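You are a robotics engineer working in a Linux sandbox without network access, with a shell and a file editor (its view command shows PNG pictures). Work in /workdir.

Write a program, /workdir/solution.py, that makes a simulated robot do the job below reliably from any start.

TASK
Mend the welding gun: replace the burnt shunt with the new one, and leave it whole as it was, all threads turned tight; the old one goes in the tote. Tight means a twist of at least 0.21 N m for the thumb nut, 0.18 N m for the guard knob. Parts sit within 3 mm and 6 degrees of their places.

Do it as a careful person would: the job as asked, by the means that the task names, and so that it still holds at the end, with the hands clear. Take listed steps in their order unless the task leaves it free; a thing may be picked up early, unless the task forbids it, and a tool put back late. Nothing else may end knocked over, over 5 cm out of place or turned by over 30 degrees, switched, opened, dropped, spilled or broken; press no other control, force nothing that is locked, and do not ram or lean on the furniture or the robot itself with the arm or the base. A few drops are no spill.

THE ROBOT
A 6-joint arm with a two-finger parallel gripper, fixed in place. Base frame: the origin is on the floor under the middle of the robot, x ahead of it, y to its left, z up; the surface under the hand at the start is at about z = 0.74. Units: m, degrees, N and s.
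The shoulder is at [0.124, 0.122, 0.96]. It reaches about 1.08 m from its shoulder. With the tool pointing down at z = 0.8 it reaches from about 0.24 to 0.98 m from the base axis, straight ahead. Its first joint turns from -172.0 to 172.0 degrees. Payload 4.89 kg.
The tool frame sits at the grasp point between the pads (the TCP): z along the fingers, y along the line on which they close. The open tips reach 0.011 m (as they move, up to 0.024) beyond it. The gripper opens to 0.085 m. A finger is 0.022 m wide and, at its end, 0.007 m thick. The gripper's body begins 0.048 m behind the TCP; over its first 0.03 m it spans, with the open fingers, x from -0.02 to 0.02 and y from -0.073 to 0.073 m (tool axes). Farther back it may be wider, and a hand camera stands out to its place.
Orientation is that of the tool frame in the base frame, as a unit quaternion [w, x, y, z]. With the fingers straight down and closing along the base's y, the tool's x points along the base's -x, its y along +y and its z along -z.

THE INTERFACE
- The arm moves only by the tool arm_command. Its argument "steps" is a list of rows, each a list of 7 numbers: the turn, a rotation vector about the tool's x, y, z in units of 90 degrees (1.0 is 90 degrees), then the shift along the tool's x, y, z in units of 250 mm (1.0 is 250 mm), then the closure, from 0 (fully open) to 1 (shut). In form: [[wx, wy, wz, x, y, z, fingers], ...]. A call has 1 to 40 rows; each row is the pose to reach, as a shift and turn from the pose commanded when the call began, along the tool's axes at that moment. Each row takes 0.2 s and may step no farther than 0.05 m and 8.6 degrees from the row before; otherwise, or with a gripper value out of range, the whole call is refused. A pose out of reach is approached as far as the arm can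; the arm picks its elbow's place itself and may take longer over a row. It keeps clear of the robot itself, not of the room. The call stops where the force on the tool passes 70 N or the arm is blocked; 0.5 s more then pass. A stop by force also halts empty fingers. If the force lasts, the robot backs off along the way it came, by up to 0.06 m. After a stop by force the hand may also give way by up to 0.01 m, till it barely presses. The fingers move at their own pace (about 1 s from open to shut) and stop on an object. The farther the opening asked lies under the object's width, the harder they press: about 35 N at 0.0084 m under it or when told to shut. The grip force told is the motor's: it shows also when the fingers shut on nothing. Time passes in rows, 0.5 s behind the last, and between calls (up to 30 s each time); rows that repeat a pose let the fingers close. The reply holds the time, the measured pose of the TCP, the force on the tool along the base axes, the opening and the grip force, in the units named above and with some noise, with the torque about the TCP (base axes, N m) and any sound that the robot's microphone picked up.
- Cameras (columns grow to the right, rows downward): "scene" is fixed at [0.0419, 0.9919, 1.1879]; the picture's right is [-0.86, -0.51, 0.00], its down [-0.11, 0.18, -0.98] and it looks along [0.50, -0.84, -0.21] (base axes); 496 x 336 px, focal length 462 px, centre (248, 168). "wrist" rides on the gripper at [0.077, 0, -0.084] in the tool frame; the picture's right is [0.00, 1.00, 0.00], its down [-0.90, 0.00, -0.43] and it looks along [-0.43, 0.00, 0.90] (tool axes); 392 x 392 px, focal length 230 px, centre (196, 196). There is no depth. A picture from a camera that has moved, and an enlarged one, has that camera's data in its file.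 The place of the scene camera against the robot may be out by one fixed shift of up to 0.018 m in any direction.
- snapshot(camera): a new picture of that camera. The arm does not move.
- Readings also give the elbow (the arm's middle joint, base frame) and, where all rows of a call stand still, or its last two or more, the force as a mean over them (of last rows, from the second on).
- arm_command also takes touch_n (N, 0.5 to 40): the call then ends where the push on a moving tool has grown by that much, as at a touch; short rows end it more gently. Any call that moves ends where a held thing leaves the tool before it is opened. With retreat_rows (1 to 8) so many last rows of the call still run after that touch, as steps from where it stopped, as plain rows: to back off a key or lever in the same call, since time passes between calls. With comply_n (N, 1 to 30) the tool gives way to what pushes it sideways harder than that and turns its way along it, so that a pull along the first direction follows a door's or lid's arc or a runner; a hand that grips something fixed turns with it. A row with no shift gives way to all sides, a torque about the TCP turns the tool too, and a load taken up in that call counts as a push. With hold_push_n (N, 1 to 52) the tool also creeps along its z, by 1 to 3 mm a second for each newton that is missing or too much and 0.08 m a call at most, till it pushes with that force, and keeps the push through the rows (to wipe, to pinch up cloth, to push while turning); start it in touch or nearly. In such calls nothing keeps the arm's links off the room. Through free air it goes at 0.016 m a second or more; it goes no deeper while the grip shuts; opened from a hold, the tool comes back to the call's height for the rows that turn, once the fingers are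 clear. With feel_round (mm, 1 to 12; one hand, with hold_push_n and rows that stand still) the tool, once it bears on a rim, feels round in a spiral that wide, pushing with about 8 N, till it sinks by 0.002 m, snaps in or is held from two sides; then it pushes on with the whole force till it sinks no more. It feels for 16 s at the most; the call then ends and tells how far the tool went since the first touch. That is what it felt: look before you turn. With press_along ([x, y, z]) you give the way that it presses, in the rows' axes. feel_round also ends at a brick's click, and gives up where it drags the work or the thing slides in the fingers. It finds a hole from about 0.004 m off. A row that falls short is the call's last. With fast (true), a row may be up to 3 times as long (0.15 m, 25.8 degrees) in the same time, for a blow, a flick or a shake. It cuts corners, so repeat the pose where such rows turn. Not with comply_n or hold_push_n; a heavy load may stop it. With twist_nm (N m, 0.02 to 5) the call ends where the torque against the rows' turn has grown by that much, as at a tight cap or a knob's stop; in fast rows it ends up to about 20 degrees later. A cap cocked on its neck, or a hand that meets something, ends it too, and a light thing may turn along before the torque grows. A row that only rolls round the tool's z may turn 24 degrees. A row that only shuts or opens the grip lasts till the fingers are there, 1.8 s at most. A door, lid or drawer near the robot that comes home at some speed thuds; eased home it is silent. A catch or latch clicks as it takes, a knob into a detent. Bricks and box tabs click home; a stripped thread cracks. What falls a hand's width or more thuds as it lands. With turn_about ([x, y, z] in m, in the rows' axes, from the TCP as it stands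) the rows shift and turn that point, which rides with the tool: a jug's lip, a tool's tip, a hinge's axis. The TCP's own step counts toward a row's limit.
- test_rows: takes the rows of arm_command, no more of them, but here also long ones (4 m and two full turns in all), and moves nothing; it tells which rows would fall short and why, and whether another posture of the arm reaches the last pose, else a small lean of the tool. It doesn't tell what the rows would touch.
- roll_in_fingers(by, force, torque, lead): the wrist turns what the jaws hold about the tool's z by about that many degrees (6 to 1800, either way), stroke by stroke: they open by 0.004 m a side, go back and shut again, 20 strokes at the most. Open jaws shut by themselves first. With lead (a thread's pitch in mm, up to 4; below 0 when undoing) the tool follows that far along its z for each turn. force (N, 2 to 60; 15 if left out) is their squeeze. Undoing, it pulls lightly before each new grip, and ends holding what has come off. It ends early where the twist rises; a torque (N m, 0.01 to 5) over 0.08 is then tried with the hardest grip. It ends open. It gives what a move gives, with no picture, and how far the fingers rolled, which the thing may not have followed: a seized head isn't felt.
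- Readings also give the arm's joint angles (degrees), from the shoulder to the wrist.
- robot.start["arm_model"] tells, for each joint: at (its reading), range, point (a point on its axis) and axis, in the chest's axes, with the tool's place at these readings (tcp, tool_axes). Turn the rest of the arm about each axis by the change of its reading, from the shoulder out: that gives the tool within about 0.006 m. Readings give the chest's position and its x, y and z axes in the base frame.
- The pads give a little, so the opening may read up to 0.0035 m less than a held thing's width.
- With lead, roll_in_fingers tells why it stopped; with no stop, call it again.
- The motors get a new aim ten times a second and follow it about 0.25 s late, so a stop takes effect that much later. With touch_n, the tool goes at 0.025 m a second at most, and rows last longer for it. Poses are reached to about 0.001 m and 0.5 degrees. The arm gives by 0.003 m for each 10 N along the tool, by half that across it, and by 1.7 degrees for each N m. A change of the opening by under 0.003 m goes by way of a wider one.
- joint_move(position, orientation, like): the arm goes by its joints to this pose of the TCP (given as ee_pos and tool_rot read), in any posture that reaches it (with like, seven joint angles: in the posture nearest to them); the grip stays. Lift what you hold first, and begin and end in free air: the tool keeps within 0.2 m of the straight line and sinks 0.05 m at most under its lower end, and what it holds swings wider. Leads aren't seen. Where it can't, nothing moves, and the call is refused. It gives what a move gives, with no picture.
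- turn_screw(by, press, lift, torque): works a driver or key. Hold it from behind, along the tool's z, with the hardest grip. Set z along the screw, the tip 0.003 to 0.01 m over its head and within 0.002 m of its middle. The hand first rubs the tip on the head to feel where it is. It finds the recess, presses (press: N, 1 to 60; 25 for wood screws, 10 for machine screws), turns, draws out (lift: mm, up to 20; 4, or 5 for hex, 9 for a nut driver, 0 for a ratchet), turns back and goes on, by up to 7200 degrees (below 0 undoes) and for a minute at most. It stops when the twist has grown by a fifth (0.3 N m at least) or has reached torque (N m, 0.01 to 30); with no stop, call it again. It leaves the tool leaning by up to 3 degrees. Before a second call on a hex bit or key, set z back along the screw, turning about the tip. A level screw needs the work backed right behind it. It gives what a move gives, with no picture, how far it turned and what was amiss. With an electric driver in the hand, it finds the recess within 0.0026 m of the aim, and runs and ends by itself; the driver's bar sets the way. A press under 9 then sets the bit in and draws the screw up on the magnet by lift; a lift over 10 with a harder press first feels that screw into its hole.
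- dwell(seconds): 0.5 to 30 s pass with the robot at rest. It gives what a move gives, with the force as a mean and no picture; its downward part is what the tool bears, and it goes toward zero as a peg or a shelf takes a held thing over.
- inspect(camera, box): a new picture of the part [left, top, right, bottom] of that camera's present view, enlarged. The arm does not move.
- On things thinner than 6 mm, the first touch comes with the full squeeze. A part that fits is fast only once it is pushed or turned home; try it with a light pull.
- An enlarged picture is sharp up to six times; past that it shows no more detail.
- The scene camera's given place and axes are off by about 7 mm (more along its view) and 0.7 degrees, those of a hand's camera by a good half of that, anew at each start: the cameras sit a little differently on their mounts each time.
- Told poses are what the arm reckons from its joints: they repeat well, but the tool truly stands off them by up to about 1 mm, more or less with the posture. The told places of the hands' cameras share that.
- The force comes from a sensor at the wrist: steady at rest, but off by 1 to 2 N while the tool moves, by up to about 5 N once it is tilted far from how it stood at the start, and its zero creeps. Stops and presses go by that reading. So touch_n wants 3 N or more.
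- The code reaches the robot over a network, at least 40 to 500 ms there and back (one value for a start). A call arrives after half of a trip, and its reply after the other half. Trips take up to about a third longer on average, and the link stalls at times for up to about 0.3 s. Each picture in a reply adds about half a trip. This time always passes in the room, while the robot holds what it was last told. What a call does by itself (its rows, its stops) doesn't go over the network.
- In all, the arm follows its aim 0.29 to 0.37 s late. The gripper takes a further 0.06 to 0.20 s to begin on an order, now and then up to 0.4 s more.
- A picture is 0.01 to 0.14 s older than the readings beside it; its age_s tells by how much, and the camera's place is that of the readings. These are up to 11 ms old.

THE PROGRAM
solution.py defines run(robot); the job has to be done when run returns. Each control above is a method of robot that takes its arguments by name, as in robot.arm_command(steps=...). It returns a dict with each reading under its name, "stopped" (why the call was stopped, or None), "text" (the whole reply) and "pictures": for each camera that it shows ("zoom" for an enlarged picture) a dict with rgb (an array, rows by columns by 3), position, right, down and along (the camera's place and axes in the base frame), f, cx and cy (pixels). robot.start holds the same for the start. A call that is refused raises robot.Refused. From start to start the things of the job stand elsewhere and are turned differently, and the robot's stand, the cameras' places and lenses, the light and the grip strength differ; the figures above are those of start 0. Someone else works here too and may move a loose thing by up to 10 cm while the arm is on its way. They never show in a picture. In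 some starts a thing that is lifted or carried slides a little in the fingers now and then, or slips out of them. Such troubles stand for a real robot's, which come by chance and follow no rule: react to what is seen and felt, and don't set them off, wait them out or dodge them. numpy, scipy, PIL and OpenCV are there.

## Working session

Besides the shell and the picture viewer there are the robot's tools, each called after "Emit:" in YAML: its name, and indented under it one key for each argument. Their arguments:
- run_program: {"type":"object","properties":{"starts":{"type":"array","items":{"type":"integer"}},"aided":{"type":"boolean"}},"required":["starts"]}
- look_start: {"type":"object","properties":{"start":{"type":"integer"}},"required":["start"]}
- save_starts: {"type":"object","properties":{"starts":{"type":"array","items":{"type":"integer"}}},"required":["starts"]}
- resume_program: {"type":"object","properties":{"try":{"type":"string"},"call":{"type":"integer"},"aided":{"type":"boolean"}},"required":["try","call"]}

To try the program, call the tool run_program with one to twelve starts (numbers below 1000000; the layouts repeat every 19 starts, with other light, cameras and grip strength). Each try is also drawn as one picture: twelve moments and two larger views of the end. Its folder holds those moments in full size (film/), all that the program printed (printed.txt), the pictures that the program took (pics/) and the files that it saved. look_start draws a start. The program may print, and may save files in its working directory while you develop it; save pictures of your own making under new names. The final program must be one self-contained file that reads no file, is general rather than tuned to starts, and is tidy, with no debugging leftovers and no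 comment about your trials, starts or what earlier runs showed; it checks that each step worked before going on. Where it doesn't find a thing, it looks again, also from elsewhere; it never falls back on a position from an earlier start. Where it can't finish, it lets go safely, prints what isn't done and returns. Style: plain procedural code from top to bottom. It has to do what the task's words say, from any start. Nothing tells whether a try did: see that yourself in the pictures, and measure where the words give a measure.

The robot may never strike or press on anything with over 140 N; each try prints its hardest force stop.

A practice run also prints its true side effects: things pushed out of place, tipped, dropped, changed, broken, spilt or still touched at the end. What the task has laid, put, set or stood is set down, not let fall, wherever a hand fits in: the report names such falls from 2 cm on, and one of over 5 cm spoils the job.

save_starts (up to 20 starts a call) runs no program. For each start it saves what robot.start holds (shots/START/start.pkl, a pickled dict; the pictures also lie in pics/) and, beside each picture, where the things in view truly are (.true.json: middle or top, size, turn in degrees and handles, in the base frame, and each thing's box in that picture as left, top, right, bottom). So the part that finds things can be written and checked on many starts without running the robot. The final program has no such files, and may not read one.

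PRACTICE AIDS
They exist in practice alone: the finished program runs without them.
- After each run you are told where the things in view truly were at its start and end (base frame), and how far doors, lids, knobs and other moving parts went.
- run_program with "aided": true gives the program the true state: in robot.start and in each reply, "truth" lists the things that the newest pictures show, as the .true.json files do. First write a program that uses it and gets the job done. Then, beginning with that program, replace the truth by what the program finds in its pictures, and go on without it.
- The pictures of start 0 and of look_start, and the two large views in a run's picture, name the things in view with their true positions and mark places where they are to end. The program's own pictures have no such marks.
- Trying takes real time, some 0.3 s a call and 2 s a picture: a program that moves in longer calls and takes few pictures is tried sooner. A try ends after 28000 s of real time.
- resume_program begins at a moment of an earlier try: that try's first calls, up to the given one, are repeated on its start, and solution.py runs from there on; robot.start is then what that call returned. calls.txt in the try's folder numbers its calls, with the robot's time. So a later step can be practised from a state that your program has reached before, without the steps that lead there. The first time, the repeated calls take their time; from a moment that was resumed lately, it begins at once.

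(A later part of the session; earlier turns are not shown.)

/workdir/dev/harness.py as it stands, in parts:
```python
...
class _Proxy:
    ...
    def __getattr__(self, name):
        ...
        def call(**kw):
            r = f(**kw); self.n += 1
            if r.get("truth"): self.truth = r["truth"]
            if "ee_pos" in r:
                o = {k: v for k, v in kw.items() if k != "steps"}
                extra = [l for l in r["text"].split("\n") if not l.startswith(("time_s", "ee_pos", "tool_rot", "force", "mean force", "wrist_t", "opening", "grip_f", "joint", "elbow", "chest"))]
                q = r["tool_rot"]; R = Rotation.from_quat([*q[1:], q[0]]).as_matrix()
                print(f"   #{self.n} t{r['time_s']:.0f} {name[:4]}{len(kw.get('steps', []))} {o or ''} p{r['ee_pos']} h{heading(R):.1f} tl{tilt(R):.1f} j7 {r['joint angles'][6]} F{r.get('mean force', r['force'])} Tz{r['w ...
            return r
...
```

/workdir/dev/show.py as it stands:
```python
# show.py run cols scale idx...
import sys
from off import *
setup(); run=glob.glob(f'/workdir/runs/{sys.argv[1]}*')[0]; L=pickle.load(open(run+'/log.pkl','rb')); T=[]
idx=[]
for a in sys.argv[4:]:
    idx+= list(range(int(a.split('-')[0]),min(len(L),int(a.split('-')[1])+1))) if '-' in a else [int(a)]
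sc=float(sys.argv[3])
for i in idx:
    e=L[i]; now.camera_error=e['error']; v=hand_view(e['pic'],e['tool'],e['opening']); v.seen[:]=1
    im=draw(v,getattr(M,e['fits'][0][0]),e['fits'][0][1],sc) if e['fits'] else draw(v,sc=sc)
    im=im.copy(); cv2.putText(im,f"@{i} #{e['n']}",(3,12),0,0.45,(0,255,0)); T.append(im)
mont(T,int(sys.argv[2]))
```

```bash
cd /workdir/dev; sed -i 's/" | ".join(extra)\[:260\]/" | ".join(extra).replace("the force on the tool changed by as much as was asked","TOUCH").replace("; the commanded pose now lies on the row'"'"'s line, as far along as the tool got","")[:300]/' harness.py; grep -v "^   #" ../runs/015_start0/printed.txt | cut -c1-200; sed -n '/Done: find/,/Done: take off the guard/p' ../runs/015_start0/printed.txt | cut -c1-170 | awk 'NR<16 || NR>30'; grep -B12 -m1 "slipped" ../runs/015_start0/printed.txt | cut -c1-300; python show.py 015 5 1 7-11
```

```text
   @0 guard OK r0.300 free=False score0.85 sup0.84 vis1.00 merit1.69 next1.03 at[0.6109, -0.0049, 0.828] h-0.4 tl0.0 err([0.9, -4.9, 0.0], -0.4, 0)
   CAL [ 6.3  1.2 -0.4] [ 0.26 -0.13 -0.24] gun [6.103e-01 6.000e-04 7.399e-01] -0.12 ([0.3, 0.6, -0.1], -0.1, 0)
   @5 tote OK r0.550 free=False score0.91 sup0.83 vis0.90 merit1.83 next1.58 at[0.6637, -0.3921, 0.7399] h-84.5 tl0.0 err([-1.3, 2.9, -0.1], 0.5, None)
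   @6 tote NONE r0.550 free=False score0.52 sup0.50 vis1.00 merit1.02 next0.87 at[0.5802, 0.0764, 0.7399] h-89.0 tl0.0 err([-84.8, 471.4, -0.1], -4.0, None)
   @5 new shunt NONE r0.550 free=False score0.59 sup0.37 vis1.00 merit0.96 next1.12 at[0.6287, -0.1747, 0.7399] h1.7 tl0.0 err([-109.3, -412.7, -0.1], 67.7, 0)
   @6 new shunt OK r0.550 free=False score0.89 sup0.81 vis1.00 merit1.70 next1.13 at[0.7392, 0.239, 0.7399] h-66.2 tl0.0 err([1.2, 1.0, -0.1], -0.2, 0)
Done: find the gun, the tote and the new shunt.
   @7 knob OK r0.012 free=False score0.84 sup0.90 vis1.00 merit1.74 next0.86 at[0.6104, -0.0515, 0.8609] h179.9 tl0.0 err([0.4, 0.5, -0.1], -0.1, 0)
Done: take off the knob.
   @8 guard OK r0.012 free=False score0.86 sup0.97 vis0.90 merit1.92 next0.00 at[0.6106, 0.0005, 0.8279] h179.9 tl0.0 err([0.6, 0.5, -0.1], -0.1, 0)
Done: take off the guard.
   @9 front nut OK r0.012 free=False score0.95 sup0.98 vis1.00 merit1.93 next0.85 at[0.5451, 0.0007, 0.8259] h179.9 tl0.0 err([0.1, 0.7, -0.1], -0.1, 0)
Done: take off the front nut.
   @10 rear nut OK r0.012 free=False score0.95 sup0.94 vis1.00 merit1.88 next0.82 at[0.6751, 0.0004, 0.8259] h179.9 tl0.0 err([0.1, 0.4, -0.1], -0.1, 0)
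Trying again: the rear nut found no level place to stand.
Done: take off the rear nut.
   @11 front washer OK r0.012 free=False score0.87 sup0.96 vis1.00 merit1.83 next0.98 at[0.5453, 0.0007, 0.8159] h179.9 tl0.0 err([0.3, 0.7, -0.1], -0.1, 0)
Trying again: the front washer slipped out of the fingers.
Trying again: the hand met something (stopped in row 21: the force on the tool changed by as much as was asked; the commanded pose now lies on the row's line, as far along as the tool got).
Trying again: the hand met something (stopped in row 3: the force on the tool changed by as much as was asked; the commanded pose now lies on the row's line, as far along as the tool got).
Trying again: the hand met something (stopped in row 3: the force on the tool changed by as much as was asked; the commanded pose now lies on the row's line, as far along as the tool got).
Stopped: the hand met something (stopped in row 3: the force on the tool changed by as much as was asked; the commanded pose now lies on the row's line, as far along as the tool got). Not done: take o
Done: find the gun, the tote and the new shunt.
   #30 t63 arm_1  p[0.5126, 0.2461, 1.1199] h179.4 tl0.4 j7 14.1 F[0.07, -0.21, 0.23] Tz-0.01 o0.0501 
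   #31 t66 arm_10  p[0.6111, -0.0517, 1.1186] h180.0 tl0.1 j7 -19.3 F[0.25, -0.56, 0.08] Tz0.0 o0.0501 
   #32 t68 arm_8  p[0.6109, -0.0513, 0.9168] h180.0 tl0.4 j7 -19.4 F[0.45, -0.34, -0.24] Tz0.01 o0.0501 
   @7 knob OK r0.012 free=False score0.84 sup0.90 vis1.00 merit1.74 next0.86 at[0.6104, -0.0515, 0.8609] h179.9 tl0.0 err([0.4, 0.5, -0.1], -0.1, 0)
   #34 t70 arm_3  p[0.6102, -0.0516, 0.9157] h180.0 tl0.3 j7 -19.2 F[0.05, -0.07, 0.11] Tz0.01 o0.0501 
   #35 t74 arm_16 {'touch_n': 4} p[0.6108, -0.0509, 0.8894] h180.0 tl0.4 j7 -19.4 F[-0.15, -0.23, 0.33] Tz0.01 o0.0501 
   #36 t77 arm_11  p[0.6107, -0.0511, 0.889] h10.3 tl0.3 j7 150.2 F[-0.22, -0.05, 0.1] Tz0.0 o0.0501 
   #37 t79 arm_1  p[0.611, -0.0518, 0.8892] h10.3 tl0.2 j7 150.2 F[0.2, -2.04, 0.45] Tz-0.01 o0.0327 
   #38 t83 arm_16  p[0.6106, -0.053, 0.8898] h-49.8 tl0.4 j7 -149.9 F[0.96, -7.23, -5.13] Tz0.01 o0.0327 
   #39 t84 arm_1  p[0.6106, -0.0531, 0.8898] h-49.5 tl0.6 j7 -150.2 F[0.0, -0.65, 0.13] Tz0.0 o0.0495 
   #40 t88 arm_16  p[0.611, -0.0511, 0.8925] h10.1 tl0.2 j7 150.5 F[-0.3, -0.08, 0.08] Tz-0.01 o0.0495 
   #41 t90 arm_1  p[0.6111, -0.0519, 0.8928] h10.2 tl0.2 j7 150.5 F[-0.2, -1.68, 0.05] Tz-0.02 o0.0336 
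   #42 t94 arm_16  p[0.6109, -0.0528, 0.8936] h-49.8 tl0.6 j7 -149.4 F[4.03, -6.18, -4.82] Tz-0.03 o0.0336 
   #43 t96 arm_1  p[0.6109, -0.0528, 0.8936] h-49.5 tl0.7 j7 -149.6 F[-0.15, -0.17, -0.04] Tz0.0 o0.0504 
   #59 t141 arm_1  p[0.6106, -0.053, 0.8968] h-49.4 tl0.2 j7 -150.1 F[-0.3, -0.55, 0.31] Tz0.0 o0.0504 
   #60 t145 arm_16  p[0.6106, -0.0514, 0.8967] h9.9 tl0.1 j7 150.7 F[-0.3, -0.48, 0.07] Tz0.0 o0.0504 
   #61 t146 arm_1  p[0.6106, -0.0519, 0.8969] h9.9 tl0.1 j7 150.7 F[0.06, -2.18, 0.52] Tz0.01 o0.0333 
   #62 t150 arm_16  p[0.6106, -0.0528, 0.8977] h-49.8 tl0.1 j7 -149.6 F[-0.07, -4.76, -4.77] Tz-0.03 o0.0333 
   #63 t152 arm_1  p[0.6106, -0.0528, 0.8977] h-49.5 tl0.1 j7 -149.8 F[-0.83, -0.58, 0.17] Tz0.0 o0.0504 
   #64 t156 arm_16  p[0.6109, -0.0511, 0.8979] h10.4 tl0.1 j7 150.3 F[-0.22, -0.28, 0.38] Tz0.0 o0.0504 
   #65 t158 arm_1  p[0.611, -0.0521, 0.898] h10.4 tl0.3 j7 150.3 F[0.05, -2.13, 0.76] Tz-0.01 o0.0336 
   #66 t162 arm_16  p[0.6107, -0.0522, 0.901] h-49.5 tl0.1 j7 -149.9 F[-0.69, -3.79, -1.3] Tz-0.01 o0.0336 
   #67 t164 arm_8 {'touch_n': 15} p[0.6109, -0.0513, 0.9168] h-49.8 tl0.3 j7 -149.6 F[-0.28, -0.37, -0.01] Tz-0.02 o0.0336 
   #68 t169 arm_19  p[0.4205, 0.0012, 0.9181] h179.9 tl0.1 j7 -21.5 F[-0.09, -0.29, 0.12] Tz0.0 o0.0336 
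   #69 t176 arm_29 {'touch_n': 8} p[0.4197, 0.0012, 0.788] h179.9 tl0.1 j7 -21.6 F[-0.04, -0.43, 0.44] Tz0.03 o0.0336 
   #70 t178 arm_17 {'touch_n': 4} p[0.4201, 0.0012, 0.7714] h179.9 tl0.1 j7 -21.5 F[0.0, 0.2, 0.8] Tz0.01 o0.0336 stopped in row 12: the force on the tool changed by as m
   #71 t180 arm_4  p[0.42, 0.0012, 0.7714] h179.9 tl0.1 j7 -21.5 F[-0.14, 0.11, 0.54] Tz0.01 o0.0336 
   #72 t182 arm_1  p[0.42, 0.0012, 0.7714] h179.9 tl0.1 j7 -21.5 F[-0.22, 0.08, 0.34] Tz0.01 o0.0504 
   #73 t184 arm_6  p[0.4202, 0.0009, 0.9135] h179.9 tl0.1 j7 -21.6 F[-0.53, 0.03, 0.45] Tz-0.01 o0.0504 
Done: take off the knob.
   #74 t185 arm_1  p[0.4202, 0.0009, 0.9135] h179.9 tl0.1 j7 -21.6 F[-0.07, -0.16, -0.3] Tz-0.01 o0.0735 
   #75 t187 arm_8  p[0.6378, 0.0002, 0.9148] h179.9 tl0.2 j7 -13.4 F[0.13, -0.15, 0.26] Tz0.0 o0.0735 
   #76 t190 arm_7 {'touch_n': 8} p[0.6386, 0.0005, 0.8934] h179.9 tl0.2 j7 -13.3 F[-0.12, -0.21, 0.4] Tz0.02 o0.0735 
   @8 guard OK r0.012 free=False score0.86 sup0.97 vis0.90 merit1.92 next0.00 at[0.6106, 0.0005, 0.8279] h179.9 tl0.0 err([0.6, 0.5, -0.1], -0.1, 0)
   #78 t191 arm_3  p[0.6386, 0.0005, 0.8934] h179.9 tl0.2 j7 -13.3 F[-0.11, -0.15, 0.37] Tz0.02 o0.0735 
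   #79 t196 arm_21 {'touch_n': 4} p[0.6384, 0.0001, 0.8553] h179.9 tl0.4 j7 -13.2 F[-0.19, -0.46, 0.59] Tz0.01 o0.0735 
   #80 t198 arm_1  p[0.6384, 0.0, 0.8555] h179.9 tl0.4 j7 -13.2 F[-0.2, -0.59, 0.48] Tz0.01 o0.0561 
   #81 t201 arm_9 {'touch_n': 15} p[0.6383, -0.0001, 0.8739] h179.9 tl0.4 j7 -13.2 F[0.0, -0.39, -0.68] Tz-0.01 o0.0561 
   #82 t202 arm_4  p[0.638, 0.0, 0.9175] h179.9 tl0.4 j7 -13.2 F[-0.5, -0.07, -0.56] Tz-0.02 o0.0561 
   #83 t206 arm_10  p[0.368, -0.1378, 0.9174] h-180.0 tl0.2 j7 -47.5 F[-1.08, -0.61, -0.58] Tz0.0 o0.0561 
   #84 t212 arm_28 {'touch_n': 8} p[0.3682, -0.1395, 0.7879] h-180.0 tl0.2 j7 -47.7 F[-0.44, -0.32, -0.21] Tz0.01 o0.0561 
   #85 t215 arm_17 {'touch_n': 4} p[0.3683, -0.1391, 0.7682] h179.5 tl0.2 j7 -47.2 F[-0.5, -0.4, -0.4] Tz0.01 o0.0561 stopped in row 13: the force on the tool changed by 
   #86 t217 arm_4  p[0.3683, -0.1391, 0.768] h179.5 tl0.2 j7 -47.2 F[-0.42, -0.13, -0.42] Tz0.01 o0.0561 
   #87 t218 arm_1  p[0.3683, -0.1391, 0.768] h179.5 tl0.2 j7 -47.2 F[-0.73, -0.15, 0.49] Tz0.0 o0.0732 
   #88 t220 arm_6  p[0.3683, -0.1392, 0.914] h179.5 tl0.2 j7 -47.1 F[-0.84, 0.25, 0.6] Tz-0.02 o0.0732 
Done: take off the guard.
   #179 t472 arm_4  p[0.4204, 0.2408, 0.7702] h-179.9 tl0.3 j7 15.5 F[-0.35, -0.11, 0.61] Tz0.0 o0.03 
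   #180 t474 arm_1  p[0.4204, 0.2408, 0.7702] h-179.9 tl0.3 j7 15.5 F[-0.37, 0.0, 0.77] Tz0.0 o0.0468 
   #181 t476 arm_6  p[0.4206, 0.2407, 0.9142] h-179.9 tl0.3 j7 15.5 F[-0.55, -0.21, 0.49] Tz-0.01 o0.0468 
Done: take off the rear nut.
   #182 t478 arm_9  p[0.5454, 0.0006, 0.9141] h179.7 tl0.3 j7 -15.5 F[0.09, -0.17, 0.65] Tz-0.01 o0.0468 
   #183 t482 arm_14 {'touch_n': 8} p[0.5455, 0.0006, 0.8584] h-179.9 tl0.5 j7 -15.8 F[-0.02, -0.08, 0.76] Tz0.01 o0.0468 
   @11 front washer OK r0.012 free=False score0.87 sup0.96 vis1.00 merit1.83 next0.98 at[0.5453, 0.0007, 0.8159] h179.9 tl0.0 err([0.3, 0.7, -0.1], -0.1, 0)
   #185 t484 arm_3  p[0.5447, 0.0001, 0.8576] h179.7 tl0.4 j7 -15.8 F[-0.02, 0.09, 0.59] Tz0.0 o0.0468 
   #186 t486 arm_11 {'touch_n': 4} p[0.5454, 0.0007, 0.8418] h180.0 tl0.2 j7 -15.8 F[-0.17, 0.0, 0.94] Tz0.01 o0.0468 
   #187 t488 arm_1  p[0.5454, 0.0007, 0.8419] h180.0 tl0.2 j7 -15.8 F[-0.02, -0.09, 1.02] Tz0.01 o0.0309 
   #188 t491 arm_11 {'touch_n': 15} p[0.5454, 0.0008, 0.8675] h180.0 tl0.2 j7 -15.8 F[-0.01, -0.06, -0.32] Tz-0.02 o0.0309 
   #189 t493 arm_4  p[0.5451, 0.0008, 0.9156] h180.0 tl0.2 j7 -15.8 F[-0.39, 0.46, 0.32] Tz-0.01 o0.0 
Trying again: the front washer slipped out of the fingers.
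```

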